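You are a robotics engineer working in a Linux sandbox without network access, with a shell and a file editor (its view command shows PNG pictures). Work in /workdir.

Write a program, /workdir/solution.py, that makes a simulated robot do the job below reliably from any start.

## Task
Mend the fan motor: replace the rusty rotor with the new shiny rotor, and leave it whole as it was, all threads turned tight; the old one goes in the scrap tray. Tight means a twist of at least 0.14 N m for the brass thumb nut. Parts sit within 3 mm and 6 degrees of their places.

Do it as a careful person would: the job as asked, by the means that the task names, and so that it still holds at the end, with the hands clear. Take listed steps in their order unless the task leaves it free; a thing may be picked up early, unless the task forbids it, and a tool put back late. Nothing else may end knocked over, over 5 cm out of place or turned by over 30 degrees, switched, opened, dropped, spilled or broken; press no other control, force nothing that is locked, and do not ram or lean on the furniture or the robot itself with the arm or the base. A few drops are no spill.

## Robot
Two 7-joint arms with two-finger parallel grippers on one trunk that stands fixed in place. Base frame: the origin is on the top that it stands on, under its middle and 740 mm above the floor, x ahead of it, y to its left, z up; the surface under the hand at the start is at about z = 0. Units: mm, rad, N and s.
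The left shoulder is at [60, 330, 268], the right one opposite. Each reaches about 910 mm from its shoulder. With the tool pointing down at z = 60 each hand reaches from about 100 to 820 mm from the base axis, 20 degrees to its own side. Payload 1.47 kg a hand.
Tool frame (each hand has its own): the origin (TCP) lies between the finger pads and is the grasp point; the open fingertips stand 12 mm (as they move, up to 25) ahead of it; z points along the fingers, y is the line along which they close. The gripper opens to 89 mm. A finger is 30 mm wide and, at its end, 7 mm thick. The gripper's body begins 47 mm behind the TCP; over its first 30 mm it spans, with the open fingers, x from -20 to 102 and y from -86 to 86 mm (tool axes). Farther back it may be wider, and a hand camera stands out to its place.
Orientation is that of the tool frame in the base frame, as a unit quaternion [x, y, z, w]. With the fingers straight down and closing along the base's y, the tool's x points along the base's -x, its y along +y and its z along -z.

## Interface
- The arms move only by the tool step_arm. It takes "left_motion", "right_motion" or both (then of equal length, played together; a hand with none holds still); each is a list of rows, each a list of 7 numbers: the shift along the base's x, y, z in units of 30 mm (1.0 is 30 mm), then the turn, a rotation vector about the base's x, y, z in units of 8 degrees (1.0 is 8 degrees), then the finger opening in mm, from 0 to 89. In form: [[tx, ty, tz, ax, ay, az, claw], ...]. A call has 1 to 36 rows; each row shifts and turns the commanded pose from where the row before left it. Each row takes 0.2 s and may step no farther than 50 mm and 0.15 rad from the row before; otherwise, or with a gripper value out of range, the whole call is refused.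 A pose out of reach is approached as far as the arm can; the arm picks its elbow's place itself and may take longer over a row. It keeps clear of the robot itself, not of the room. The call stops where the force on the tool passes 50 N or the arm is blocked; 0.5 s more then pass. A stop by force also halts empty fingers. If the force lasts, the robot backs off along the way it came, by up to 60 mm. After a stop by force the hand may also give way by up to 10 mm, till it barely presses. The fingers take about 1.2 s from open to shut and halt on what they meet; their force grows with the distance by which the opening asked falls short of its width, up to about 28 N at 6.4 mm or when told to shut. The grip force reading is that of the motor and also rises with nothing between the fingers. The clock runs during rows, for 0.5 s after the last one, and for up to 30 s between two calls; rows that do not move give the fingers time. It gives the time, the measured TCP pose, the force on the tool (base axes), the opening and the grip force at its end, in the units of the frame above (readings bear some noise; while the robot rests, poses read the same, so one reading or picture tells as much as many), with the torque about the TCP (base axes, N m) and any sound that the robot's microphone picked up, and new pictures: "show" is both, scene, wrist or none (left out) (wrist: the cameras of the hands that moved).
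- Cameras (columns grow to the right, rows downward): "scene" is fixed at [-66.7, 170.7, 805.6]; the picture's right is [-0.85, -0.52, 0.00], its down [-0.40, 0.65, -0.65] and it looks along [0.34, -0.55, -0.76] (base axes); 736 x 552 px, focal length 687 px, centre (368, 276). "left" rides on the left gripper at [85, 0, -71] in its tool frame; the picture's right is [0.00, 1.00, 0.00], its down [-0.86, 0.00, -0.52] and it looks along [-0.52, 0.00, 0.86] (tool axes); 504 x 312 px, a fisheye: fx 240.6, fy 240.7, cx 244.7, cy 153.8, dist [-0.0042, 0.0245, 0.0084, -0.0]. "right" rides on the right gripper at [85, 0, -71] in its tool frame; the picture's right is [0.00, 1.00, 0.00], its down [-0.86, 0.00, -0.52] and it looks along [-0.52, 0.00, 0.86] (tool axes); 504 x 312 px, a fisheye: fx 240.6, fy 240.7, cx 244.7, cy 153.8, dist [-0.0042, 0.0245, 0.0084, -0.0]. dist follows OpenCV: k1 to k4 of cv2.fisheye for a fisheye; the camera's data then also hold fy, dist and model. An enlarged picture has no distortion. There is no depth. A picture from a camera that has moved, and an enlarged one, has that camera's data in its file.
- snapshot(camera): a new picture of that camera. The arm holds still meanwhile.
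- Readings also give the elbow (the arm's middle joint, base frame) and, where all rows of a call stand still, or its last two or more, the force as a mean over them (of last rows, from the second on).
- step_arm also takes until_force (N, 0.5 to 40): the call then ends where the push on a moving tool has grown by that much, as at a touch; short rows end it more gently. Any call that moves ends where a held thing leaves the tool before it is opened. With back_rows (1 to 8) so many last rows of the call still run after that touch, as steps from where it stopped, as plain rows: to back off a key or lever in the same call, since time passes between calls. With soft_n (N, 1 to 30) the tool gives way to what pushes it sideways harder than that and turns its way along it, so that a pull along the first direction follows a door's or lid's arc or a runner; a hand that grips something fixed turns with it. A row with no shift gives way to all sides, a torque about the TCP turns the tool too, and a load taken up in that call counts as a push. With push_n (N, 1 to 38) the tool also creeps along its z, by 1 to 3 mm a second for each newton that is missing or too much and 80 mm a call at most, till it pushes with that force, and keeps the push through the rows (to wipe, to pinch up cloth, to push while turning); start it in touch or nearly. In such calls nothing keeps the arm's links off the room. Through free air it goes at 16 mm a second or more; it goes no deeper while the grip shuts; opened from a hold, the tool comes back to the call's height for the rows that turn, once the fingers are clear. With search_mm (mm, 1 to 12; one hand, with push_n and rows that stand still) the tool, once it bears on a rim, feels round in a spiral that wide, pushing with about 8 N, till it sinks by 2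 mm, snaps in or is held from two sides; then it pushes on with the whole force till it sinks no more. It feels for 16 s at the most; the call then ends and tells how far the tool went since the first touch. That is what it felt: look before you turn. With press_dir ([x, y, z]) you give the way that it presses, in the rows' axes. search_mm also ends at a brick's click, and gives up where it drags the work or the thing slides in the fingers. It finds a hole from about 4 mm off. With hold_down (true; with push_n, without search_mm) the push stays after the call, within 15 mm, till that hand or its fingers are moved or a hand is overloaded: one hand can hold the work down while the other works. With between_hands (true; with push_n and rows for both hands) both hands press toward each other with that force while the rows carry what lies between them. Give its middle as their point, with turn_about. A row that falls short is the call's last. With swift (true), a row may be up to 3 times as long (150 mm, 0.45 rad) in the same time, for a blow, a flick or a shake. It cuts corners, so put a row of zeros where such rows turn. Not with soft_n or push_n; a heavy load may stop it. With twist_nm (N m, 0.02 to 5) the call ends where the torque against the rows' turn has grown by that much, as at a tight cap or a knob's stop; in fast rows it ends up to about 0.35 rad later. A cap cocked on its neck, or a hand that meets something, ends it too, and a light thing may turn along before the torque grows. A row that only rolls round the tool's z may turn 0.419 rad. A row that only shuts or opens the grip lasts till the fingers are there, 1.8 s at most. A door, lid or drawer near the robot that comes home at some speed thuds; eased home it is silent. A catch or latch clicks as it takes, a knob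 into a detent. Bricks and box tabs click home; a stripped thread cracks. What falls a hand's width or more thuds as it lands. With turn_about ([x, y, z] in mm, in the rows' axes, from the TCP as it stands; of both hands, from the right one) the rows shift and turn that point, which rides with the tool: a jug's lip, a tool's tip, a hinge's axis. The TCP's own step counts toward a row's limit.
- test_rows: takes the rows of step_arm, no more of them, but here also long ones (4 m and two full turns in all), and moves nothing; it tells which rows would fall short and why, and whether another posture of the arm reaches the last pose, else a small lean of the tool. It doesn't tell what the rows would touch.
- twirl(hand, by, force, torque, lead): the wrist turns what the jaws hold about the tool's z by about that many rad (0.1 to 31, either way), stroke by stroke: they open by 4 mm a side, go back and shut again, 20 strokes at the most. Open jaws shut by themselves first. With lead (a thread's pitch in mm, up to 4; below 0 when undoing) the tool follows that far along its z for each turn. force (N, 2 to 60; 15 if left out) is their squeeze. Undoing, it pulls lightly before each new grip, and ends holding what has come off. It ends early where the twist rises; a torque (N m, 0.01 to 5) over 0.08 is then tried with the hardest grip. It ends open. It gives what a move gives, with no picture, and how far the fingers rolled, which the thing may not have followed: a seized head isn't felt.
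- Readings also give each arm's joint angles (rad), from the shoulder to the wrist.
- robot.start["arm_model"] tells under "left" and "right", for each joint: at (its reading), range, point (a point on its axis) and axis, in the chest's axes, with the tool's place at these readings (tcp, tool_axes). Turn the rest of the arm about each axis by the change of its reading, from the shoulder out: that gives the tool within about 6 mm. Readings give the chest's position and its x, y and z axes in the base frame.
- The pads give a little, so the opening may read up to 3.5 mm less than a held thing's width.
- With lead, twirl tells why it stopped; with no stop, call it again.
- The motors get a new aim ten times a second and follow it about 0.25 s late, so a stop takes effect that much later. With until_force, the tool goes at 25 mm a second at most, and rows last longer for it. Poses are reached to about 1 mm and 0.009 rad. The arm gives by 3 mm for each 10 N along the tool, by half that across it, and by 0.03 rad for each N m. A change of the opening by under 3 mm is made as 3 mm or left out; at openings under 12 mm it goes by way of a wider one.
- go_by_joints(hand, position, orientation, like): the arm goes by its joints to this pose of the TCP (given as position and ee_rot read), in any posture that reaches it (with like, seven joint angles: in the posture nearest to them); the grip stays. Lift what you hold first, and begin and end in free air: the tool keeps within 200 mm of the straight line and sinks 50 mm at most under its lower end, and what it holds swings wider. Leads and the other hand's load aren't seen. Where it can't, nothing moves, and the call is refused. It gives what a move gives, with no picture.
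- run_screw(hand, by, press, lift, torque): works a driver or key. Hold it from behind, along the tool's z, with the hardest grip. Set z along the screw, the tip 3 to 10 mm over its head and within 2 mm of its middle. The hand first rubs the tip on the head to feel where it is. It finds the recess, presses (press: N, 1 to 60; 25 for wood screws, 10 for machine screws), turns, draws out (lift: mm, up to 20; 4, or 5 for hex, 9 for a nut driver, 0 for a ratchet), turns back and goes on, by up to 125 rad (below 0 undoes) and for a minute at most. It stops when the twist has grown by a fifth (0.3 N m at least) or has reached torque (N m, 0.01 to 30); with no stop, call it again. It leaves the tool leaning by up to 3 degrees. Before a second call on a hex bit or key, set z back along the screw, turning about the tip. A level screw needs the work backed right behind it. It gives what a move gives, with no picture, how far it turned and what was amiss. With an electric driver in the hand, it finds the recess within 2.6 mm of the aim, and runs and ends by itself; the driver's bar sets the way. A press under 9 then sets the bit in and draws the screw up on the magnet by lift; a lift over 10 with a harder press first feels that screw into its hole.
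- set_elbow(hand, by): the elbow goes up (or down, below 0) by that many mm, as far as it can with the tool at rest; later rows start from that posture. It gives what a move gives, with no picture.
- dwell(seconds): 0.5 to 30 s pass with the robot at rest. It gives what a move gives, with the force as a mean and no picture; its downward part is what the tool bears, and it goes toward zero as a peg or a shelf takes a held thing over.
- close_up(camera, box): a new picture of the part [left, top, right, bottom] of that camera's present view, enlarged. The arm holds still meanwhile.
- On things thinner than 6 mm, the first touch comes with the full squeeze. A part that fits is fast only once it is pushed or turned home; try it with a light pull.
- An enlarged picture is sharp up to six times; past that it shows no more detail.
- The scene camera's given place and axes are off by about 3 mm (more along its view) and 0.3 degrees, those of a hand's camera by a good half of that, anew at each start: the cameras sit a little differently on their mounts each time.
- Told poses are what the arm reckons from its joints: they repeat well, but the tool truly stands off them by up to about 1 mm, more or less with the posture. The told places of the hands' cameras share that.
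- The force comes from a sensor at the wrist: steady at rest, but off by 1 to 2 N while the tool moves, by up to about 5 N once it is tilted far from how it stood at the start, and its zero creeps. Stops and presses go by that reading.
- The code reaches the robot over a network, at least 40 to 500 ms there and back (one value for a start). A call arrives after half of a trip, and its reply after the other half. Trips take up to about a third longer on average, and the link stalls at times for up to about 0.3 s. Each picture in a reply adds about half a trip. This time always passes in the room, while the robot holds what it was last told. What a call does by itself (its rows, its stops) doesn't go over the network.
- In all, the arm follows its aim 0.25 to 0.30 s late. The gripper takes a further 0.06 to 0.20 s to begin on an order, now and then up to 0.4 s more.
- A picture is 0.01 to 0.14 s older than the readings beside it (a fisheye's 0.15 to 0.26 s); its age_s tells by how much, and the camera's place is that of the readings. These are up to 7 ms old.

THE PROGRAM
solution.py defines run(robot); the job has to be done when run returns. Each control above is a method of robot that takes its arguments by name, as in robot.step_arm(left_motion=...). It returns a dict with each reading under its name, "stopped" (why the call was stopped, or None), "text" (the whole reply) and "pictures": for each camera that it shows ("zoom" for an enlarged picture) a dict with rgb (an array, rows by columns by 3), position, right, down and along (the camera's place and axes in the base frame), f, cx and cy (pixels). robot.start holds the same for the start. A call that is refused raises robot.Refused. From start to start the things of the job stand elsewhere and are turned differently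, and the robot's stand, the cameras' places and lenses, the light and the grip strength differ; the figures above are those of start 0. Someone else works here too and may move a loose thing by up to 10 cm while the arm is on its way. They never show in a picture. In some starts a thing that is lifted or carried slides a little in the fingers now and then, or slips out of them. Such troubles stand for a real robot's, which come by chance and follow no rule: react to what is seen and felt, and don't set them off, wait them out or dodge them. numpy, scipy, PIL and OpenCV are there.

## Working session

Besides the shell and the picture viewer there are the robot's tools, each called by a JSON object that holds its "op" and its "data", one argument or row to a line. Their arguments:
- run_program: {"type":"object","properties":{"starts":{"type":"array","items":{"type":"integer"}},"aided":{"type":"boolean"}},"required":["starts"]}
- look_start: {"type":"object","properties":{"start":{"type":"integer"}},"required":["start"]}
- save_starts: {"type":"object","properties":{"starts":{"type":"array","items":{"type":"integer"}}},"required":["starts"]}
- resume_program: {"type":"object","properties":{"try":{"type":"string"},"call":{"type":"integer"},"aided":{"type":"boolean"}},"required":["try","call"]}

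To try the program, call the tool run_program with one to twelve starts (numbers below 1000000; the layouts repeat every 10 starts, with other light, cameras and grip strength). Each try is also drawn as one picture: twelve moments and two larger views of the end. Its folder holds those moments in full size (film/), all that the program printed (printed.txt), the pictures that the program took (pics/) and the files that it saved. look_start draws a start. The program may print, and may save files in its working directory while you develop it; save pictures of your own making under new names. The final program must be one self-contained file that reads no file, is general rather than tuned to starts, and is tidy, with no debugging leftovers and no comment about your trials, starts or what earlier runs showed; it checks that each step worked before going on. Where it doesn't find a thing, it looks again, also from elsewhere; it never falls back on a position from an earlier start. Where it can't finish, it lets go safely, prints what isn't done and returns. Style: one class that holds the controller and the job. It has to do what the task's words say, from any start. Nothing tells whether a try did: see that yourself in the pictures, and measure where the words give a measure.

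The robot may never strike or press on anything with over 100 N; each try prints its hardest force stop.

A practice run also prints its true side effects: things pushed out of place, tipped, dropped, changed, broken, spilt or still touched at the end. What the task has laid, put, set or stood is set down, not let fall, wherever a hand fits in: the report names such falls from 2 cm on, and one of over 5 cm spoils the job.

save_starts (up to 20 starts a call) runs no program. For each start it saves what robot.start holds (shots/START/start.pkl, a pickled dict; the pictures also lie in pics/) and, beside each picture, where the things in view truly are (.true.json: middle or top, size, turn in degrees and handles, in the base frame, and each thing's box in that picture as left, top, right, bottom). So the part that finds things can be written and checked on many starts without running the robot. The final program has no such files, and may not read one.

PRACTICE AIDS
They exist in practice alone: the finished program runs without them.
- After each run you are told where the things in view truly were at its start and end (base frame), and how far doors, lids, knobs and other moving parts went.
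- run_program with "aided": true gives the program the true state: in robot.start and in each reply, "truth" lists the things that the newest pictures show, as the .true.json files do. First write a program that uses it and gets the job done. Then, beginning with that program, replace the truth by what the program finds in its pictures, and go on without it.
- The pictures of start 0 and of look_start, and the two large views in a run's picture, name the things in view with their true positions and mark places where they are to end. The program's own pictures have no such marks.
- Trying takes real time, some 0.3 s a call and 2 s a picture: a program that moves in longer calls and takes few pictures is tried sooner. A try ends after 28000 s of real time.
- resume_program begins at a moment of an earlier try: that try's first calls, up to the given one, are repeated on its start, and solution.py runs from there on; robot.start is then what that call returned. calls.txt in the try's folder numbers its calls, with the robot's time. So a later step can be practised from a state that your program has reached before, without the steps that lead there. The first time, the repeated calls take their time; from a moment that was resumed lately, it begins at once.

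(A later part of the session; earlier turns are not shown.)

{"op": "run_program", "data": {
  "starts": [9],
  "aided": true
}}

```text
start 9: the program ran to its end; ended at 2 s after 8 calls; force stops 0; side effects: none; picture: runs/002_start9/film.png
truly, at the start (base frame, mm): fan motor body middle [226.0, 43.0, 63.0], turned -112.0 degrees; shiny rotor middle [277.0, 247.0, 75.0], turned -92.0 degrees; motor end cover middle [226.0, 43.0, 111.0], turned -112.0 degrees; brass thumb nut middle [245.0, 88.0, 122.0], turned -112.0 degrees; brass thumb nut middle [208.0, -1.0, 122.0], turned -112.0 degrees; rusty rotor middle [226.0, 43.0, 103.0], turned -112.0 degrees; scrap tray top [169.0, -186.0, 4.0], turned -90.0 degrees; fan motor leaflet middle [459.0, 43.0, 133.0], turned -99.0 degrees; motor parts rest middle [224.0, 305.0, 15.0], turned -92.0 degrees
truly, at the end (base frame, mm): fan motor body middle [226.0, 43.0, 63.0], turned -112.0 degrees; shiny rotor middle [277.0, 247.0, 75.0], turned -92.0 degrees; motor end cover middle [226.0, 43.0, 111.0], turned -112.0 degrees; brass thumb nut middle [245.0, 88.0, 122.0], turned -112.0 degrees; brass thumb nut middle [208.0, -1.0, 122.0], turned -112.0 degrees; rusty rotor middle [226.0, 43.0, 103.0], turned -112.0 degrees; scrap tray top [169.0, -186.0, 4.0], turned -90.0 degrees; fan motor leaflet middle [459.0, 43.0, 133.0], turned -99.0 degrees; motor parts rest middle [224.0, 305.0, 15.0], turned -92.0 degrees
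, 'along': array([ 0.2744, -0.9296, -0.2459]), 'f': 3986.5, 'cx': 515.2, 'cy': -546.7, 'age_s': 0.056, 'rgb': (552, 736, 3)}
5.26 times; it has an f, cx and cy of its own
{'position': array([ 54.2, 845.2, 408.8]), 'right': array([-0.9591, -0.2831,  0.    ]), 'down': array([-0.0696,  0.2358, -0.9693]), 'along': array([ 0.2744, -0.9296, -0.2459]), 'f': 4650.9, 'cx': 1551.7, 'cy': 343.5, 'age_s': 0.06, 'rgb': (552, 736, 3)}
6.13 times; it has an f, cx and cy of its own
{'position': array([ 54.2, 845.2, 408.8]), 'right': array([-0.9591, -0.2831,  0.    ]), 'down': array([-0.0696,  0.2358, -0.9693]), 'along': array([ 0.2744, -0.9296, -0.2459]), 'f': 5232.3, 'cx': 1078.7, 'cy': 455.4, 'age_s': 0.071, 'rgb': (552, 736, 3)}
6.90 times; it has an f, cx and cy of its own
[{'name': 'fan motor body', 'centre': [226.0, 43.0, 63.0], 'size': [160.0, 120.0, 125.0], 'yaw': -112.0, 'tilt': 0, 'foot_top_z': [0.0, 125.0]}, {'name': 'shiny rotor', 'centre': [277.0, 247.0, 75.0], 'size': [44.0, 44.0, 125.0], 'yaw': -92.0, 'tilt': 0, 'foot_top_z': [12.0, 137.0]}, {'name': 'motor end cover', 'centre': [226.0, 43.0, 111.0], 'size': [111.0, 76.0, 42.0], 'yaw': -112.0, 'tilt': 0, 'foot_top_z': [90.0, 132.0]}, {'name': 'brass thumb nut', 'centre': [245.0, 88.0, 122.0], 'size': [22.0, 22.0, 15.0], 'yaw': -112.0, 'tilt': 0, 'foot_top_z': [115.0, 130.0]}, {'name': 'brass thumb nut', 'centre': [208.0, -1.0, 122.0], 'size': [22.0, 22.0, 15.0], 'yaw': -112.0, 'tilt': 0, 'foot_top_z': [115.0, 130.0]}, {'name': 'rusty rotor', 'centre': [226.0, 43.0, 103.0], 'size': [44.0, 44.0, 125.0], 'yaw': -112.0, 'tilt': 0, 'foot_top_z': [40.0, 165.0]}, {'name': 'scrap tray', 'top': [169.0, -186.0, 4.0], 'size': [174.0, 124.0], 'yaw': -90.0}, {'name': 'fan motor leaflet', 'centre': [459.0, 43.0, 133.0], 'size': [420.0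, 193.0, 265.0], 'yaw': -99.0, 'tilt': 0, 'foot_top_z': [0.0, 265.0]}, {'name': 'motor parts rest', 'centre': [224.0, 305.0, 15.0], 'size': [200.0, 200.0, 30.0], 'yaw': -92.0, 'tilt': 0, 'foot_top_z': [0.0, 30.0]}]
['Refused', '__class__', '__copy__', '__deepcopy__', '__delattr__', '__dict__', '__dir__', '__doc__', '__eq__', '__firstlineno__', '__format__', '__ge__', '__getattr__', '__getattribute__', '__getstate__', '__gt__', '__hash__', '__init__', '__init_subclass__', '__le__', '__lt__', '__module__', '__ne__', '__new__', '__reduce__', '__reduce_ex__', '__repr__', '__setattr__', '__sizeof__', '__static_attributes__', '__str__', '__subclasshook__', '__weakref__', '_answer', '_n', 'start']
```

```bash
cd /workdir; ls runs/002_start9 runs/002_start9/*/; cat runs/002_start9/calls.txt; python3 -c "
from PIL import Image
import glob
fs=sorted(glob.glob('runs/002_start9/pics/*zoom*.png'))
print(fs)
for n in range(2):
    W=Image.new('RGB',(736*2,552*2))
    for i,f in enumerate(fs[4*n:4*n+4]):
        W.paste(Image.open(f),(736*(i%2),552*(i//2)))
    W.save(f'tmp/z{n}.png')
"
```

```text
runs/002_start9:
calls.txt
film
film.png
pics
printed.txt
solution.py

runs/002_start9/film/:
00_0s.png
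01_0s.png
02_0s.png
03_0s.png
04_0s.png
05_0s.png
06_2s.png
07_2s.png
08_2s.png
09_2s.png
10_2s.png
11_2s.png

runs/002_start9/pics/:
000_left.json
000_left.png
000_right.json
000_right.png
000_scene.json
000_scene.png
001_zoom.json
001_zoom.png
002_zoom.json
002_zoom.png
003_zoom.json
003_zoom.png
004_zoom.json
004_zoom.png
005_zoom.json
005_zoom.png
006_zoom.json
006_zoom.png
007_zoom.json
007_zoom.png
008_zoom.json
008_zoom.png
1 0.1 s close_up
2 0.4 s close_up
3 0.8 s close_up
4 1.0 s close_up
5 1.3 s close_up
6 1.6 s close_up
7 1.9 s close_up
8 2.3 s close_up
['runs/002_start9/pics/001_zoom.png', 'runs/002_start9/pics/002_zoom.png', 'runs/002_start9/pics/003_zoom.png', 'runs/002_start9/pics/004_zoom.png', 'runs/002_start9/pics/005_zoom.png', 'runs/002_start9/pics/006_zoom.png', 'runs/002_start9/pics/007_zoom.png', 'runs/002_start9/pics/008_zoom.png']
```

View /workdir/tmp/z0.png

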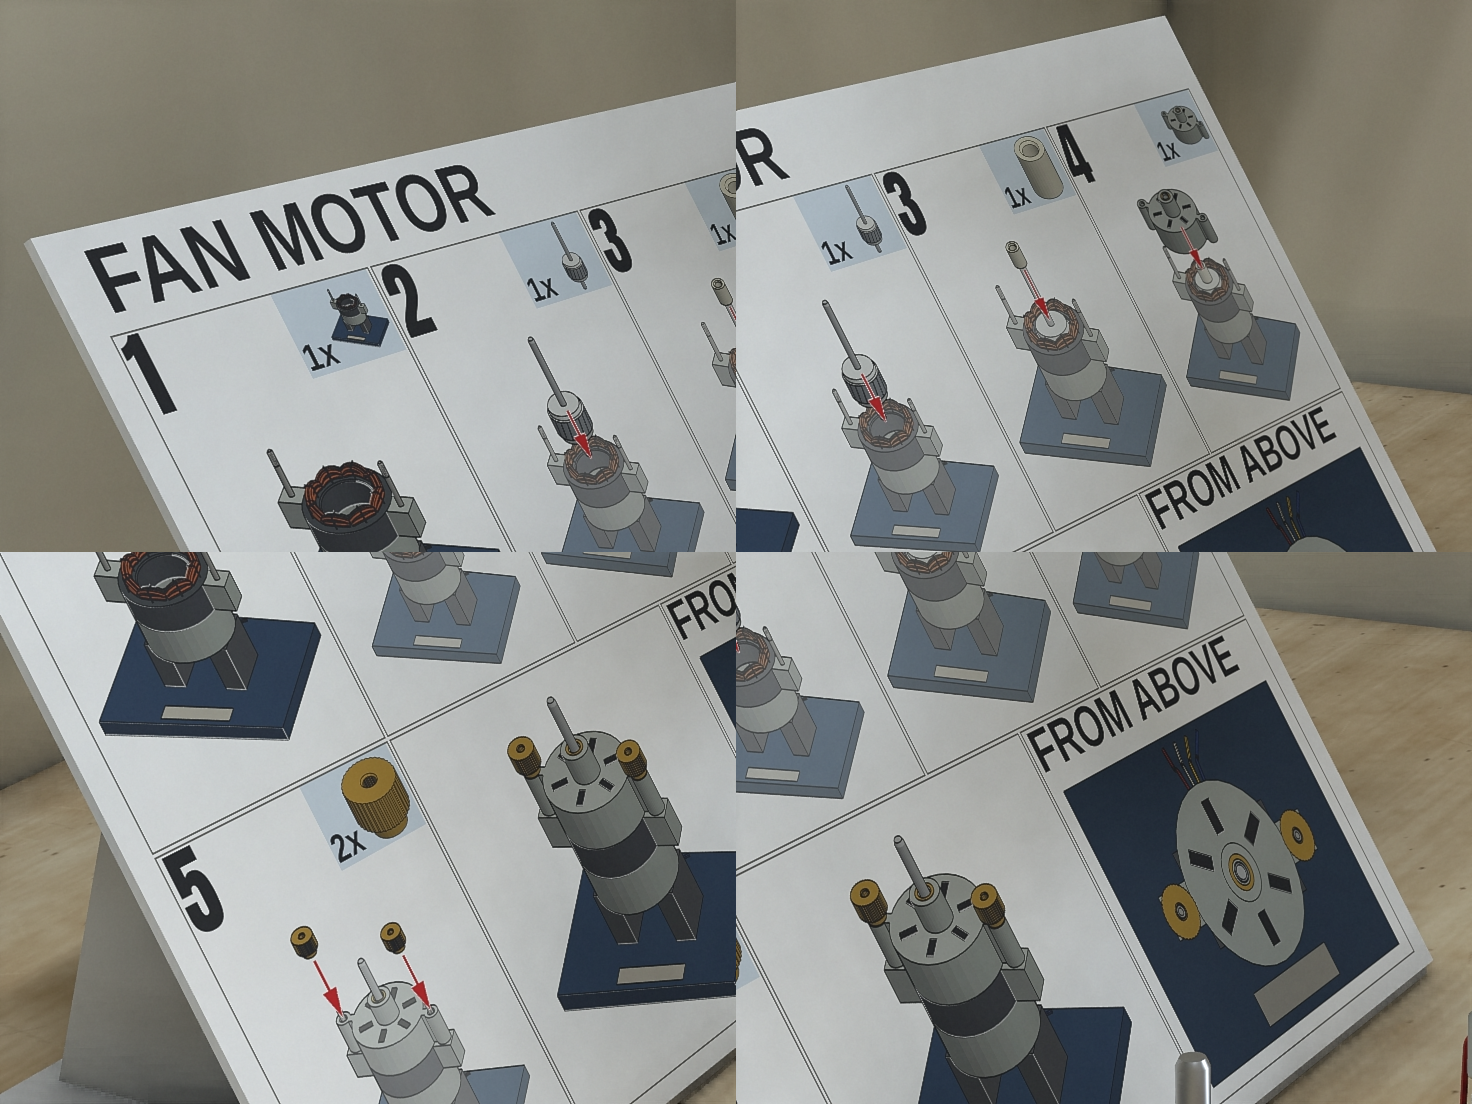

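View /workdir/tmp/z1.png

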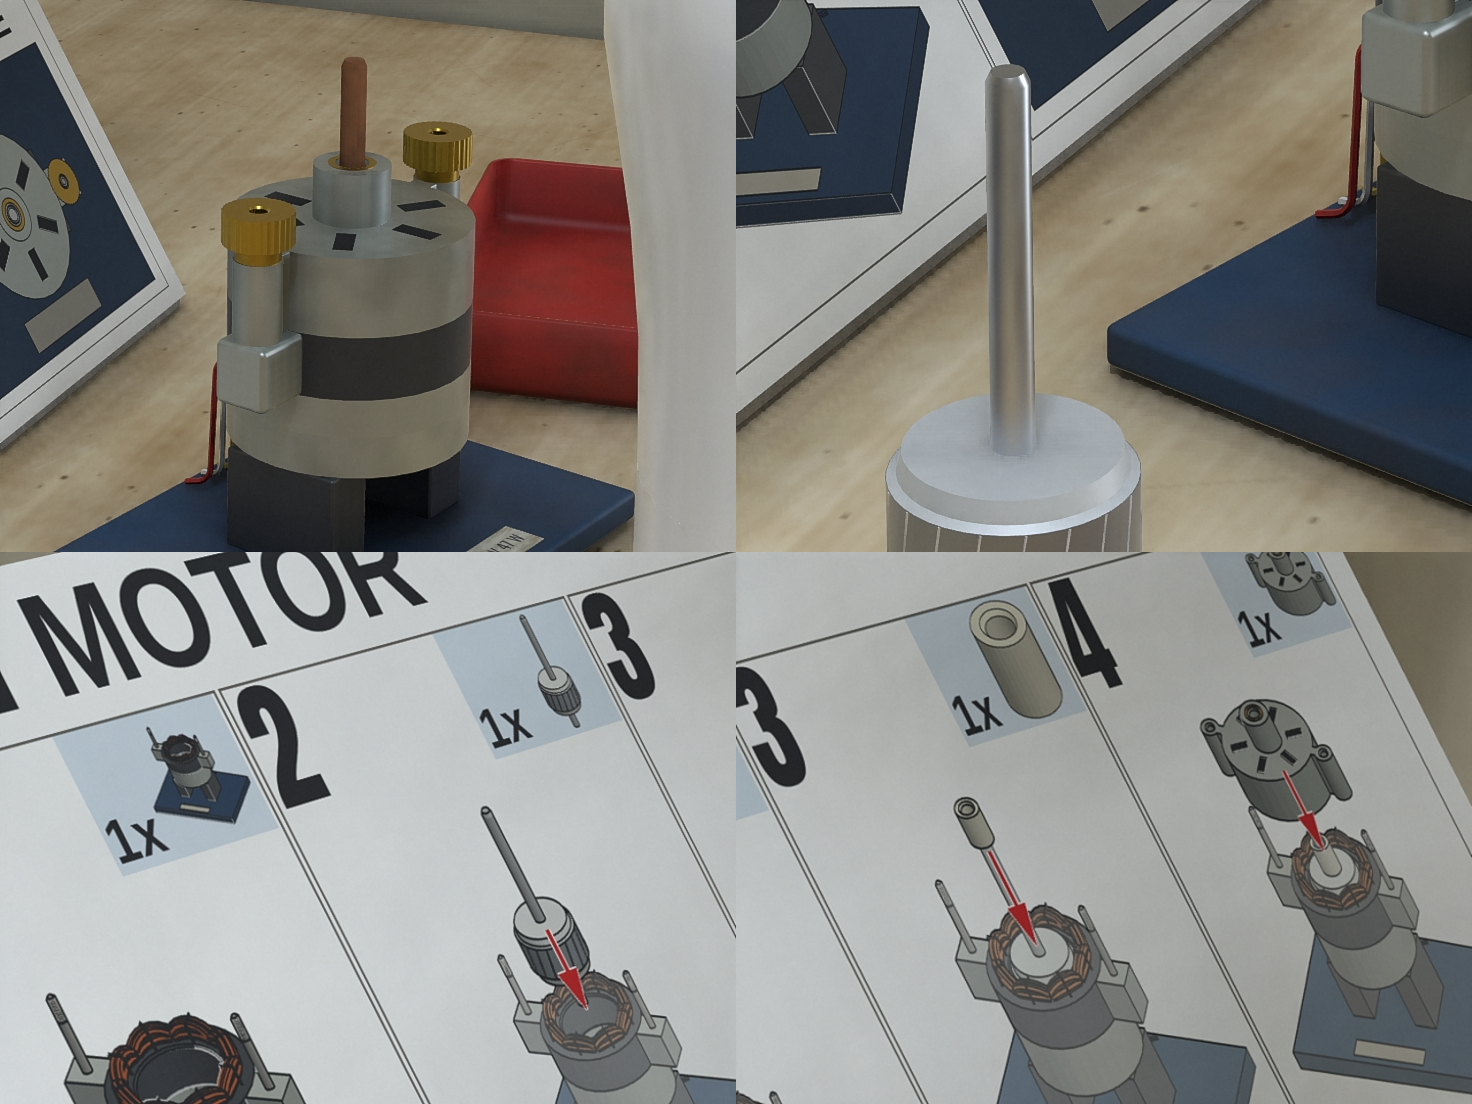

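```bash
cd /workdir
cat > solution.py <<'EOF'
import numpy as np
from scipy.spatial.transform import Rotation as Rot
R0=np.diag([-1.,1,-1])
def down(yaw): return Rot.from_euler('z',yaw,degrees=True).as_matrix()@R0
def run(robot):
    s=robot.start
    for hand in ('right','left'):
        p=np.array(s[hand+'_position']); R=Rot.from_quat(s[hand+'_ee_rot']).as_matrix()
        for tgt in ([205,-322,145],[215,-368,145],[194,-275,145]):
          for yaw in (0,60,120,179,-120,-60):
            t=np.array(tgt,float)
            rv=Rot.from_matrix(down(yaw)@R.T).as_rotvec()
            up=t+[0,0,140]
            rows=[list((up-p)/30)+list(np.degrees(rv)/8)+[30], list((t-up)/30)+[0,0,0,30]]
            try:
                r=robot.test_rows(**{hand+'_motion':rows})
                print(hand,tgt,yaw,r['text'], [k for k in r if k not in('text',)] if yaw==0 else '')
            except robot.Refused as e: print('ref',e)
EOF
```

```text
(no output)
```

{"op": "run_program", "data": {
  "starts": [7],
  "aided": true
}}

```text
start 7: the program ran to its end; ended at 14 s after 36 calls; force stops 0; side effects: none; picture: runs/003_start7/film.png
truly, at the start (base frame, mm): fan motor body middle [205.0, -322.0, 63.0], turned -78.0 degrees; shiny rotor middle [229.0, -110.0, 75.0], turned -87.0 degrees; motor end cover middle [205.0, -322.0, 111.0], turned -78.0 degrees; brass thumb nut middle [194.0, -275.0, 122.0], turned -78.0 degrees; brass thumb nut middle [215.0, -368.0, 122.0], turned -78.0 degrees; rusty rotor middle [205.0, -322.0, 103.0], turned -78.0 degrees; scrap tray top [202.0, -551.0, 4.0], turned -66.0 degrees; blue work t-shirt middle [473.0, 119.0, 43.0], its own corners (two of the hem, then the upper outer ends) [[592.0, 53.0, 2.0], [479.0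, 121.0, 1.0], [501.0, 250.0, 1.0], [484.0, 7.0, 1.0]], the middle of its top edge [355.0, 150.0, 4.0], 14% lying open; fan motor leaflet middle [470.0, -298.0, 133.0], turned -73.0 degrees; motor parts rest middle [171.0, -57.0, 15.0], turned -87.0 degrees; scrap tray middle [202.0, -551.0, 16.0], turned -66.0 degrees
truly, at the end (base frame, mm): fan motor body middle [205.0, -322.0, 63.0], turned -78.0 degrees; shiny rotor middle [229.0, -110.0, 75.0], turned -87.0 degrees; motor end cover middle [205.0, -322.0, 111.0], turned -78.0 degrees; brass thumb nut middle [194.0, -275.0, 122.0], turned -78.0 degrees; brass thumb nut middle [215.0, -368.0, 122.0], turned -78.0 degrees; rusty rotor middle [205.0, -322.0, 103.0], turned -78.0 degrees; scrap tray top [202.0, -551.0, 4.0], turned -66.0 degrees; blue work t-shirt middle [473.0, 119.0, 43.0], its own corners (two of the hem, then the upper outer ends) [[592.0, 53.0, 2.0], [479.0, 121.0, 1.0], [501.0, 250.0, 1.0], [484.0, 7.0, 1.0]], the middle of its top edge [355.0, 150.0, 4.0], 14% lying open; fan motor leaflet middle [470.0, -298.0, 133.0], turned -73.0 degrees; motor parts rest middle [171.0, -57.0, 15.0], turned -87.0 degrees; scrap tray middle [202.0, -551.0, 16.0], turned -66.0 degrees
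 here) ['stopped', 'left hand would fall short', 'truth', 'pictures']
left [215, -368, 145] 60 left hand would fall short: row 1, 2 (row 1: the arm would meet the other arm; short by 133.0 mm and 0.384 rad; no clear posture reaches the last pose from here) 
left [215, -368, 145] 120 left hand would fall short: row 1, 2 (row 1: the arm would meet the other arm; short by 109.0 mm and 0.611 rad; no clear posture reaches the last pose from here) 
left [215, -368, 145] 179 left hand would fall short: row 1, 2 (row 1: the arm is stretched; short by 63.0 mm and 0.541 rad; no clear posture reaches the last pose from here; it does with the tool turned by [-0.367, 0.384, 0.0] rad about the base axes) 
left [215, -368, 145] -120 left hand would fall short: row 1, 2 (row 1: the arm would meet the other arm; short by 112.0 mm and 0.628 rad; no clear posture reaches the last pose from here) 
left [215, -368, 145] -60 left hand would fall short: row 1, 2 (row 1: the arm would meet the other arm; short by 77.0 mm and 0.227 rad; no clear posture reaches the last pose from here) 
left [194, -275, 145] 0 left hand would fall short: row 1, 2 (row 1: the arm would meet the other arm; short by 82.0 mm and 0.0 rad; no clear posture reaches the last pose from here; it does with the tool turned by [-0.367, 0.367, 0.0] rad about the base axes) ['stopped', 'left hand would fall short', 'truth', 'pictures']
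left [194, -275, 145] 60 left hand would fall short: row 1, 2 (row 1: the arm would meet the other arm; short by 109.0 mm and 0.384 rad; no clear posture reaches the last pose from here) 
left [194, -275, 145] 120 left hand would fall short: row 1, 2 (row 1: the arm would meet the other arm; short by 70.0 mm and 0.489 rad; no clear posture reaches the last pose from here) 
left [194, -275, 145] 179 left hand would fall short: row 1, 2 (row 1: the arm would meet the other arm; short by 84.0 mm and 0.873 rad; no clear posture reaches the last pose from here; it does with the tool turned by [-0.175, 0.192, 0.0] rad about the base axes) 
left [194, -275, 145] -120 left hand would fall short: row 1, 2 (row 1: the arm would meet the other arm; short by 55.0 mm and 0.384 rad; no clear posture reaches the last pose from here; it does with the tool turned by [-0.454, 0.262, 0.0] rad about the base axes) 
left [194, -275, 145] -60 left hand would fall short: row 1, 2 (row 1: the arm would meet the other arm; short by 81.0 mm and 0.297 rad; no clear posture reaches the last pose from here)
```

```bash
cd /workdir; cat runs/*_start7/printed.txt
```

```text
right [205, -322, 145] 0 right hand would fall short: row 2 (row 2: the arm would meet the robot's body; short by 105.0 mm and 0.0 rad; no clear posture reaches the last pose from here; it does with the tool turned by [0.0, 0.524, 0.0] rad about the base axes) ['stopped', 'right hand would fall short', 'truth', 'pictures']
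right [205, -322, 145] 60 every row is in reach 
right [205, -322, 145] 120 every row is in reach 
right [205, -322, 145] 179 every row is in reach 
right [205, -322, 145] -120 right hand would fall short: row 1, 2 (row 1: the arm would meet the robot's body; short by 113.0 mm and 0.559 rad; another posture of the arm reaches the last pose) 
right [205, -322, 145] -60 right hand would fall short: row 1, 2 (row 1: the arm would meet the robot's body; short by 50.0 mm and 0.122 rad; another posture of the arm reaches the last pose) 
right [215, -368, 145] 0 right hand would fall short: row 2 (row 2: the arm would meet the robot's body; short by 69.0 mm and 0.0 rad; no clear posture reaches the last pose from here; it does with the tool turned by [-0.192, 0.192, 0.0] rad about the base axes) ['stopped', 'right hand would fall short', 'truth', 'pictures']
right [215, -368, 145] 60 every row is in reach 
right [215, -368, 145] 120 every row is in reach 
right [215, -368, 145] 179 every row is in reach 
right [215, -368, 145] -120 right hand would fall short: row 1, 2 (row 1: the arm would meet the robot's body; short by 81.0 mm and 0.436 rad; another posture of the arm reaches the last pose) 
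right [215, -368, 145] -60 right hand would fall short: row 2 (row 2: the arm would meet the robot's body; short by 112.0 mm and 0.0 rad; another posture of the arm reaches the last pose) 
right [194, -275, 145] 0 right hand would fall short: row 2 (row 2: the arm would meet the robot's body; short by 112.0 mm and 0.0 rad; no clear posture reaches the last pose from here; it does with the tool turned by [-0.524, 0.0, 0.0] rad about the base axes) ['stopped', 'right hand would fall short', 'truth', 'pictures']
right [194, -275, 145] 60 right hand would fall short: row 1, 2 (row 1: the arm would meet the robot's body; short by 117.0 mm and 0.262 rad; another posture of the arm reaches the last pose) 
right [194, -275, 145] 120 right hand would fall short: row 1, 2 (row 1: the arm would meet the robot's body; short by 97.0 mm and 0.436 rad; no clear posture reaches the last pose from here; it does with the tool turned by [-0.244, 0.07, 0.0] rad about the base axes) 
right [194, -275, 145] 179 every row is in reach 
right [194, -275, 145] -120 right hand would fall short: row 1, 2 (row 1: the arm would meet the robot's body; short by 147.0 mm and 0.646 rad; another posture of the arm reaches the last pose) 
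right [194, -275, 145] -60 right hand would fall short: row 1, 2 (row 1: the arm would meet the robot's body; short by 116.0 mm and 0.262 rad; another posture of the arm reaches the last pose) 
left [205, -322, 145] 0 left hand would fall short: row 1, 2 (row 1: the arm would meet the other arm; short by 117.0 mm and 0.0 rad; no clear posture reaches the last pose from here) ['stopped', 'left hand would fall short', 'truth', 'pictures']
left [205, -322, 145] 60 left hand would fall short: row 1, 2 (row 1: the arm would meet the other arm; short by 128.0 mm and 0.401 rad; no clear posture reaches the last pose from here) 
left [205, -322, 145] 120 left hand would fall short: row 1, 2 (row 1: the arm would meet the other arm; short by 92.0 mm and 0.576 rad; no clear posture reaches the last pose from here) 
left [205, -322, 145] 179 left hand would fall short: row 1, 2 (row 1: the arm would meet the other arm; short by 94.0 mm and 0.89 rad; no clear posture reaches the last pose from here) 
left [205, -322, 145] -120 left hand would fall short: row 1, 2 (row 1: the arm would meet the other arm; short by 99.0 mm and 0.611 rad; no clear posture reaches the last pose from here) 
left [205, -322, 145] -60 left hand would fall short: row 1, 2 (row 1: the arm would meet the other arm; short by 92.0 mm and 0.297 rad; no clear posture reaches the last pose from here) 
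left [215, -368, 145] 0 left hand would fall short: row 1, 2 (row 1: the arm would meet the other arm; short by 143.0 mm and 0.0 rad; no clear posture reaches the last pose from here) ['stopped', 'left hand would fall short', 'truth', 'pictures']
left [215, -368, 145] 60 left hand would fall short: row 1, 2 (row 1: the arm would meet the other arm; short by 133.0 mm and 0.384 rad; no clear posture reaches the last pose from here) 
left [215, -368, 145] 120 left hand would fall short: row 1, 2 (row 1: the arm would meet the other arm; short by 109.0 mm and 0.611 rad; no clear posture reaches the last pose from here) 
left [215, -368, 145] 179 left hand would fall short: row 1, 2 (row 1: the arm is stretched; short by 63.0 mm and 0.541 rad; no clear posture reaches the last pose from here; it does with the tool turned by [-0.367, 0.384, 0.0] rad about the base axes) 
left [215, -368, 145] -120 left hand would fall short: row 1, 2 (row 1: the arm would meet the other arm; short by 112.0 mm and 0.628 rad; no clear posture reaches the last pose from here) 
left [215, -368, 145] -60 left hand would fall short: row 1, 2 (row 1: the arm would meet the other arm; short by 77.0 mm and 0.227 rad; no clear posture reaches the last pose from here) 
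left [194, -275, 145] 0 left hand would fall short: row 1, 2 (row 1: the arm would meet the other arm; short by 82.0 mm and 0.0 rad; no clear posture reaches the last pose from here; it does with the tool turned by [-0.367, 0.367, 0.0] rad about the base axes) ['stopped', 'left hand would fall short', 'truth', 'pictures']
left [194, -275, 145] 60 left hand would fall short: row 1, 2 (row 1: the arm would meet the other arm; short by 109.0 mm and 0.384 rad; no clear posture reaches the last pose from here) 
left [194, -275, 145] 120 left hand would fall short: row 1, 2 (row 1: the arm would meet the other arm; short by 70.0 mm and 0.489 rad; no clear posture reaches the last pose from here) 
left [194, -275, 145] 179 left hand would fall short: row 1, 2 (row 1: the arm would meet the other arm; short by 84.0 mm and 0.873 rad; no clear posture reaches the last pose from here; it does with the tool turned by [-0.175, 0.192, 0.0] rad about the base axes) 
left [194, -275, 145] -120 left hand would fall short: row 1, 2 (row 1: the arm would meet the other arm; short by 55.0 mm and 0.384 rad; no clear posture reaches the last pose from here; it does with the tool turned by [-0.454, 0.262, 0.0] rad about the base axes) 
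left [194, -275, 145] -60 left hand would fall short: row 1, 2 (row 1: the arm would meet the other arm; short by 81.0 mm and 0.297 rad; no clear posture reaches the last pose from here) 
```

```bash
cd /workdir; cat > lib0.py <<'EOF'
import numpy as np, pickle
from scipy.spatial.transform import Rotation as Rot
np.set_printoptions(precision=2,suppress=True,linewidth=200)
R0=np.diag([-1.,1,-1])
def down(yaw): return Rot.from_euler('z',yaw,degrees=True).as_matrix()@R0
class X:
    def __init__(s,robot):
        s.robot=robot; s.r=robot.start; s.claw={h:round(s.r[h+'_opening']) for h in('left','right')}
    def pose(s,h): return np.array(s.r[h+'_position'],float),Rot.from_quat(s.r[h+'_ee_rot']).as_matrix()
    def log(s,h,tag=''):
        r=s.r;p,R=s.pose(h)
        print(tag,'t',r['t'],p,'yaw%.1f'%np.degrees(np.arctan2(-R[1,0],-R[0,0])),'tilt',np.degrees(R[:2,2]),'F',r[h+'_contact_force'],'T',r[h+'_ft_torque'],'op',r[h+'_opening'],r[h+'_grip_force'],'q',np.array(r[h+'_joint angles']),r['stopped'] or '')
    def move(s,h,t=None,R=None,claw=None,step=40,rot=0.13,hold=0,rv=None,**kw):
        p,Rc=s.pose(h)
        t=p if t is None else np.array(t,float); R=Rc if R is None else R
        if claw is not None: s.claw[h]=claw
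        rv=Rot.from_matrix(R@Rc.T).as_rotvec() if rv is None else np.array(rv,float)
        n=int(max(1,np.ceil(np.linalg.norm(t-p)/step),np.ceil(np.linalg.norm(rv)/rot)))
        rows=[[float(v) for v in list((t-p)/30/n)+list(np.degrees(rv)/8/n)+[s.claw[h]]]]*n+[[0,0,0,0,0,0,s.claw[h]]]*hold
        for i in range(0,len(rows),36):
            s.r=s.robot.step_arm(**{h+'_motion':rows[i:i+36]},**kw)
            if s.r['stopped']: break
        return s.r
    def gbj(s,h,t,R,like=None):
        kw={} if like is None else {'like':list(map(float,like))}
        s.r=s.robot.go_by_joints(hand=h,position=list(map(float,t)),orientation=list(map(float,Rot.from_matrix(R).as_quat())),**kw)
        return s.r
    def snap(s,c): return s.robot.snapshot(camera=c)['pictures'][c]
    def zoom(s,c,box): return s.robot.close_up(camera=c,box=[int(b) for b in box])['pictures']['zoom']
    def truth(s,name): return [t for t in s.robot.start['truth'] if t['name']==name and 'centre' in t]
def project(c,P):
    d=np.asarray(P,float)-c['position']; x,y,z=d@c['right'],d@c['down'],d@c['along']
    if c.get('model')=='fisheye':
        r=np.hypot(x,y); th=np.arctan2(r,z); k=c['dist']; td=th*(1+k[0]*th**2+k[1]*th**4+k[2]*th**6+k[3]*th**8)
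        return np.stack([c['cx']+c['f']*td*x/r,c['cy']+c['fy']*td*y/r],-1)
    return np.stack([c['cx']+c['f']*x/z,c['cy']+c['f']*y/z],-1)
def boxat(c,P,w):
    u,v=project(c,P); H,W=c['rgb'].shape[:2]; h=w*H/W
    u=np.clip(u,w/2,W-w/2); v=np.clip(v,h/2,H-h/2)
    return [u-w/2,v-h/2,u+w/2,v+h/2]
EOF
cat > mont.py <<'EOF'
import sys
from PIL import Image
out=sys.argv[1]; cols=int(sys.argv[2]); sc=float(sys.argv[3]); fs=sys.argv[4:]
ims=[Image.open(f).convert('RGB') for f in fs]
ims=[i.resize((int(i.width*sc),int(i.height*sc)),Image.LANCZOS) if sc!=1 else i for i in ims]
w=max(i.width for i in ims);h=max(i.height for i in ims)
W=Image.new('RGB',(w*cols,h*((len(ims)+cols-1)//cols)))
for k,i in enumerate(ims): W.paste(i,(w*(k%cols),h*(k//cols)))
W.save(out)
EOF
cat lib0.py > solution.py; cat >> solution.py <<'EOF'
def run(robot):
    x=X(robot); sc=robot.start['pictures']['scene']
    x.move('right',[350,-400,400]); x.log('right')
    P=np.array([300,200,250.])
    x.move('left',[300,200,376]); x.log('left')
    a=np.degrees(np.arctan2(sc['position'][1]-P[1],sc['position'][0]-P[0]))
    print(a)
    x.move('left',P,down(a-180)); x.log('left')
    for op in (89,45,22,8):
        x.move('left',claw=op,hold=3); x.log('left')
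        x.zoom('scene',boxat(sc,P+[0,0,40],260))
        x.snap('left')
    x.move('left',P,down(a-90)); x.log('left')
    x.zoom('scene',boxat(sc,P+[0,0,40],260))
    x.move('left',claw=89,hold=3); x.log('left')
    x.zoom('scene',boxat(sc,P+[0,0,40],260))
    print(x.r['text'])
    x.move('left',[260,43,300],down(0)); x.log('left')
    c=x.snap('left')
    z=x.zoom('left',boxat(c,[226,43,130],200)); print({k:(v if k!='rgb' else v.shape) for k,v in z.items()});print({k:(v if k!='rgb' else v.shape) for k,v in c.items()})
    z=x.zoom('left',boxat(c,[245,88,130],84)); print({k:(v if k!='rgb' else v.shape) for k,v in z.items()})
    z=x.zoom('left',[0,0,504,312]); print({k:(v if k!='rgb' else v.shape) for k,v in z.items()})
    z=x.zoom('left',[200,100,300,200]); print({k:(v if k!='rgb' else v.shape) for k,v in z.items()})
EOF
```

```text
(no output)
```

{"op": "run_program", "data": {
  "starts": [9],
  "aided": true
}}

```text
start 9: the program ran to its end; ended at 26 s after 25 calls; force stops 0; side effects: none; picture: runs/004_start9/film.png
truly, at the start (base frame, mm): fan motor body middle [226.0, 43.0, 63.0], turned -112.0 degrees; shiny rotor middle [277.0, 247.0, 75.0], turned -92.0 degrees; motor end cover middle [226.0, 43.0, 111.0], turned -112.0 degrees; brass thumb nut middle [245.0, 88.0, 122.0], turned -112.0 degrees; brass thumb nut middle [208.0, -1.0, 122.0], turned -112.0 degrees; rusty rotor middle [226.0, 43.0, 103.0], turned -112.0 degrees; scrap tray top [169.0, -186.0, 4.0], turned -90.0 degrees; fan motor leaflet middle [459.0, 43.0, 133.0], turned -99.0 degrees; motor parts rest middle [224.0, 305.0, 15.0], turned -92.0 degrees
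truly, at the end (base frame, mm): fan motor body middle [226.0, 43.0, 63.0], turned -112.0 degrees; shiny rotor middle [277.0, 247.0, 75.0], turned -92.0 degrees; motor end cover middle [226.0, 43.0, 111.0], turned -112.0 degrees; brass thumb nut middle [245.0, 88.0, 122.0], turned -112.0 degrees; brass thumb nut middle [208.0, -1.0, 122.0], turned -112.0 degrees; rusty rotor middle [226.0, 43.0, 103.0], turned -112.0 degrees; scrap tray top [169.0, -186.0, 4.0], turned -90.0 degrees; fan motor leaflet middle [459.0, 43.0, 133.0], turned -99.0 degrees; scrap tray middle [169.0, -186.0, 16.0], turned -90.0 degrees; motor parts rest middle [224.0, 305.0, 15.0], turned -92.0 degrees
 1.44 -1.75] 
 t 22.1 [300.2 199.5 249.5] yaw20.7 tilt [-0.02  0.11] F [0.0, -0.1, -0.1] T [0.01, 0.0, 0.0] op 88.8 0.0 q [ 1.37 -0.94 -0.64  2.55 -0.51  1.44 -1.75] 
t: 22.1
left_position: [300.2, 199.5, 249.5]
left_ee_rot: [-0.18, 0.984, 0.001, 0.0]
left_contact_force: [0.0, -0.1, -0.1]
left_mean force: [-0.03, 0.05, 0.21]
left_ft_torque: [0.01, 0.0, 0.0]
left_opening: 88.8
left_grip_force: 0.0
left_joint angles: [1.372, -0.937, -0.642, 2.553, -0.51, 1.438, -1.749]
left_elbow: [49.0, 543.1, 475.1]
right_position: [503.5, -343.4, 368.2]
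right_ee_rot: [-0.002, 1.0, -0.001, 0.004]
right_contact_force: [-0.1, 0.2, -0.2]
right_mean force: [-0.09, 0.2, -0.14]
right_ft_torque: [-0.02, -0.01, 0.0]
right_opening: 88.8
right_grip_force: 0.1
right_joint angles: [1.6, -0.625, -1.171, 1.733, -0.578, 1.658, -2.697]
right_elbow: [113.0, -484.0, 517.1]
left joints allow a turn about the tool's z of: [2.269, -6.109]
the right forearm leant on something, up to 12 N
chest position: [-0.2, -0.1, 268.2]
chest axes: [[1.0, 0.0, 0.0], [0.0, 1.0, -0.0001], [0.0, 0.0001, 1.0]]
hardest press of base, trunk or arm so far: 31 N
stops so far: 1
 t 24.1 [259.9  42.6 300.7] yaw0.3 tilt [-0.23  0.11] F [0.0, 0.6, -0.1] T [-0.1, -0.01, 0.0] op 88.8 0.0 q [ 1.74 -0.56 -0.61  2.24 -0.31  1.38 -1.87] 
{'position': array([174.8,  42.2, 372.3]), 'right': array([-0.,  1.,  0.]), 'down': array([0.86, 0.  , 0.52]), 'along': array([ 0.52,  0.  , -0.86]), 'f': 501.2, 'cx': 253.8, 'cy': 449.1, 'age_s': 0.232, 'rgb': (504, 504, 3)}
{'position': array([174. ,  41.9, 372.2]), 'right': array([-0.,  1.,  0.]), 'down': array([ 0.86, -0.  ,  0.52]), 'along': array([ 0.52,  0.01, -0.86]), 'f': 240.6, 'cx': 244.7, 'cy': 153.8, 'fy': 240.7, 'dist': array([-0.  ,  0.02,  0.01, -0.  ]), 'model': 'fisheye', 'age_s': 0.218, 'rgb': (312, 504, 3)}
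{'position': array([175.2,  42.2, 372.3]), 'right': array([-0.,  1.,  0.]), 'down': array([0.86, 0.  , 0.52]), 'along': array([ 0.52,  0.  , -0.86]), 'f': 1317.1, 'cx': -1.6, 'cy': 613.6, 'age_s': 0.22, 'rgb': (504, 504, 3)}
{'position': array([175.1,  42.2, 372.3]), 'right': array([-0.,  1.,  0.]), 'down': array([0.86, 0.  , 0.52]), 'along': array([ 0.52,  0.  , -0.86]), 'f': 117.5, 'cx': 251.8, 'cy': 251.8, 'age_s': 0.224, 'rgb': (504, 504, 3)}
{'position': array([175.1,  42.2, 372.3]), 'right': array([-0.,  1.,  0.]), 'down': array([0.86, 0.  , 0.52]), 'along': array([ 0.52,  0.  , -0.86]), 'f': 1172.2, 'cx': 224.4, 'cy': 271.5, 'age_s': 0.225, 'rgb': (504, 504, 3)}
```

```bash
cd /workdir; R=$(ls -d runs/* | tail -1); cat $R/printed.txt; ls $R/pics/*.png
```

```text
 t 1.2 [ 503.8 -343.4  367.8] yaw0.2 tilt [ 0.46 -0.11] F [-0.3, 0.7, 0.0] T [-0.1, -0.04, 0.0] op 88.8 0.1 q [ 1.6  -0.62 -1.18  1.73 -0.58  1.66 -2.7 ] stopped in row 3 (right hand): the arm was blocked (forearm on something outside); the commanded pose is now the measured one
 t 2.6 [300.2 200.8 375.4] yaw-0.1 tilt [-0.   -0.11] F [0.0, -0.1, 0.0] T [0.01, 0.0, 0.0] op 88.8 0.1 q [ 0.88 -0.7  -0.24  2.2  -0.15  1.63 -2.46] 
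110.85519659663719
 t 5.3 [300.3 199.4 250.4] yaw-69.2 tilt [-0.07 -0.09] F [0.0, 0.0, 0.3] T [0.0, -0.01, 0.0] op 88.8 0.1 q [ 1.72 -1.2  -0.79  2.51 -0.73  1.66 -3.06] 
 t 6.9 [300.6 199.6 251. ] yaw-69.1 tilt [-0.03  0.16] F [0.2, -0.1, 0.0] T [0.01, 0.03, 0.0] op 88.8 0.1 q [ 1.72 -1.19 -0.79  2.51 -0.73  1.66 -3.06] 
 t 9.9 [300.6 199.6 250.9] yaw-69.1 tilt [-0.03  0.16] F [0.1, 0.0, 0.0] T [0.0, 0.01, 0.0] op 45.1 0.1 q [ 1.72 -1.19 -0.79  2.51 -0.73  1.66 -3.06] 
 t 12.5 [300.6 199.7 250.8] yaw-69.1 tilt [-0.03  0.16] F [0.0, -0.1, 0.1] T [0.01, -0.01, 0.0] op 22.1 0.1 q [ 1.72 -1.19 -0.79  2.51 -0.73  1.66 -3.06] 
 t 15.1 [300.6 199.7 250.7] yaw-69.1 tilt [0. 0.] F [0.2, -0.1, 0.1] T [0.0, 0.02, 0.01] op 8.4 0.1 q [ 1.72 -1.19 -0.79  2.51 -0.73  1.66 -3.06] 
 t 19.0 [300.4 199.5 249.9] yaw20.9 tilt [-0.02  0.11] F [-0.1, 0.1, 0.3] T [-0.01, -0.03, 0.0] op 8.4 0.0 q [ 1.37 -0.94 -0.64  2.55 -0.51  1.44 -1.75] 
 t 22.1 [300.2 199.5 249.5] yaw20.7 tilt [-0.02  0.11] F [0.0, -0.1, -0.1] T [0.01, 0.0, 0.0] op 88.8 0.0 q [ 1.37 -0.94 -0.64  2.55 -0.51  1.44 -1.75] 
t: 22.1
left_position: [300.2, 199.5, 249.5]
left_ee_rot: [-0.18, 0.984, 0.001, 0.0]
left_contact_force: [0.0, -0.1, -0.1]
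left_mean force: [-0.03, 0.05, 0.21]
left_ft_torque: [0.01, 0.0, 0.0]
left_opening: 88.8
left_grip_force: 0.0
left_joint angles: [1.372, -0.937, -0.642, 2.553, -0.51, 1.438, -1.749]
left_elbow: [49.0, 543.1, 475.1]
right_position: [503.5, -343.4, 368.2]
right_ee_rot: [-0.002, 1.0, -0.001, 0.004]
right_contact_force: [-0.1, 0.2, -0.2]
right_mean force: [-0.09, 0.2, -0.14]
right_ft_torque: [-0.02, -0.01, 0.0]
right_opening: 88.8
right_grip_force: 0.1
right_joint angles: [1.6, -0.625, -1.171, 1.733, -0.578, 1.658, -2.697]
right_elbow: [113.0, -484.0, 517.1]
left joints allow a turn about the tool's z of: [2.269, -6.109]
the right forearm leant on something, up to 12 N
chest position: [-0.2, -0.1, 268.2]
chest axes: [[1.0, 0.0, 0.0], [0.0, 1.0, -0.0001], [0.0, 0.0001, 1.0]]
hardest press of base, trunk or arm so far: 31 N
stops so far: 1
 t 24.1 [259.9  42.6 300.7] yaw0.3 tilt [-0.23  0.11] F [0.0, 0.6, -0.1] T [-0.1, -0.01, 0.0] op 88.8 0.0 q [ 1.74 -0.56 -0.61  2.24 -0.31  1.38 -1.87] 
{'position': array([174.8,  42.2, 372.3]), 'right': array([-0.,  1.,  0.]), 'down': array([0.86, 0.  , 0.52]), 'along': array([ 0.52,  0.  , -0.86]), 'f': 501.2, 'cx': 253.8, 'cy': 449.1, 'age_s': 0.232, 'rgb': (504, 504, 3)}
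{'position': array([174. ,  41.9, 372.2]), 'right': array([-0.,  1.,  0.]), 'down': array([ 0.86, -0.  ,  0.52]), 'along': array([ 0.52,  0.01, -0.86]), 'f': 240.6, 'cx': 244.7, 'cy': 153.8, 'fy': 240.7, 'dist': array([-0.  ,  0.02,  0.01, -0.  ]), 'model': 'fisheye', 'age_s': 0.218, 'rgb': (312, 504, 3)}
{'position': array([175.2,  42.2, 372.3]), 'right': array([-0.,  1.,  0.]), 'down': array([0.86, 0.  , 0.52]), 'along': array([ 0.52,  0.  , -0.86]), 'f': 1317.1, 'cx': -1.6, 'cy': 613.6, 'age_s': 0.22, 'rgb': (504, 504, 3)}
{'position': array([175.1,  42.2, 372.3]), 'right': array([-0.,  1.,  0.]), 'down': array([0.86, 0.  , 0.52]), 'along': array([ 0.52,  0.  , -0.86]), 'f': 117.5, 'cx': 251.8, 'cy': 251.8, 'age_s': 0.224, 'rgb': (504, 504, 3)}
{'position': array([175.1,  42.2, 372.3]), 'right': array([-0.,  1.,  0.]), 'down': array([0.86, 0.  , 0.52]), 'along': array([ 0.52,  0.  , -0.86]), 'f': 1172.2, 'cx': 224.4, 'cy': 271.5, 'age_s': 0.225, 'rgb': (504, 504, 3)}
runs/004_start9/pics/000_left.png
runs/004_start9/pics/000_right.png
runs/004_start9/pics/000_scene.png
runs/004_start9/pics/006_zoom.png
runs/004_start9/pics/007_left.png
runs/004_start9/pics/009_zoom.png
runs/004_start9/pics/010_left.png
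runs/004_start9/pics/013_zoom.png
runs/004_start9/pics/014_left.png
runs/004_start9/pics/016_zoom.png
runs/004_start9/pics/017_left.png
runs/004_start9/pics/020_zoom.png
runs/004_start9/pics/023_zoom.png
runs/004_start9/pics/025_left.png
runs/004_start9/pics/026_zoom.png
runs/004_start9/pics/027_zoom.png
runs/004_start9/pics/028_zoom.png
runs/004_start9/pics/029_zoom.png
```

```bash
cd /workdir; R=runs/004_start9; python3 mont.py tmp/a.png 3 0.7 $R/pics/0{06,09,13,16,20,23}_zoom.png; python3 mont.py tmp/b.png 3 1 $R/pics/0{07,14,25}_left.png $R/pics/02{6,7,8}_zoom.png; python3 -c "
import pickle
d=pickle.load(open('shots/9/start.pkl','rb'));print(d['text'])"
```

```text
t: 0.0
left_position: [364.3, 143.1, 375.6]
left_ee_rot: [0.001, 1.0, 0.0, -0.001]
left_contact_force: [0.0, -0.3, 0.1]
left_ft_torque: [0.04, 0.0, 0.0]
left_opening: 88.8
left_grip_force: 0.0
left_joint angles: [0.916, -0.414, -0.279, 2.002, -0.11, 1.539, -2.48]
left_elbow: [27.8, 395.2, 557.0]
right_position: [549.8, -330.6, 357.2]
right_ee_rot: [0.001, 1.0, 0.0, 0.001]
right_contact_force: [0.0, 0.0, 0.0]
right_ft_torque: [0.0, 0.01, 0.0]
right_opening: 88.8
right_grip_force: 0.0
right_joint angles: [1.873, -0.593, -1.422, 1.585, -0.588, 1.641, -2.707]
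right_elbow: [156.0, -464.9, 514.9]
chest position: [-0.2, -0.1, 268.2]
chest axes: [[1.0, 0.0, 0.0], [0.0, 1.0, 0.0], [0.0, 0.0, 1.0]]
```

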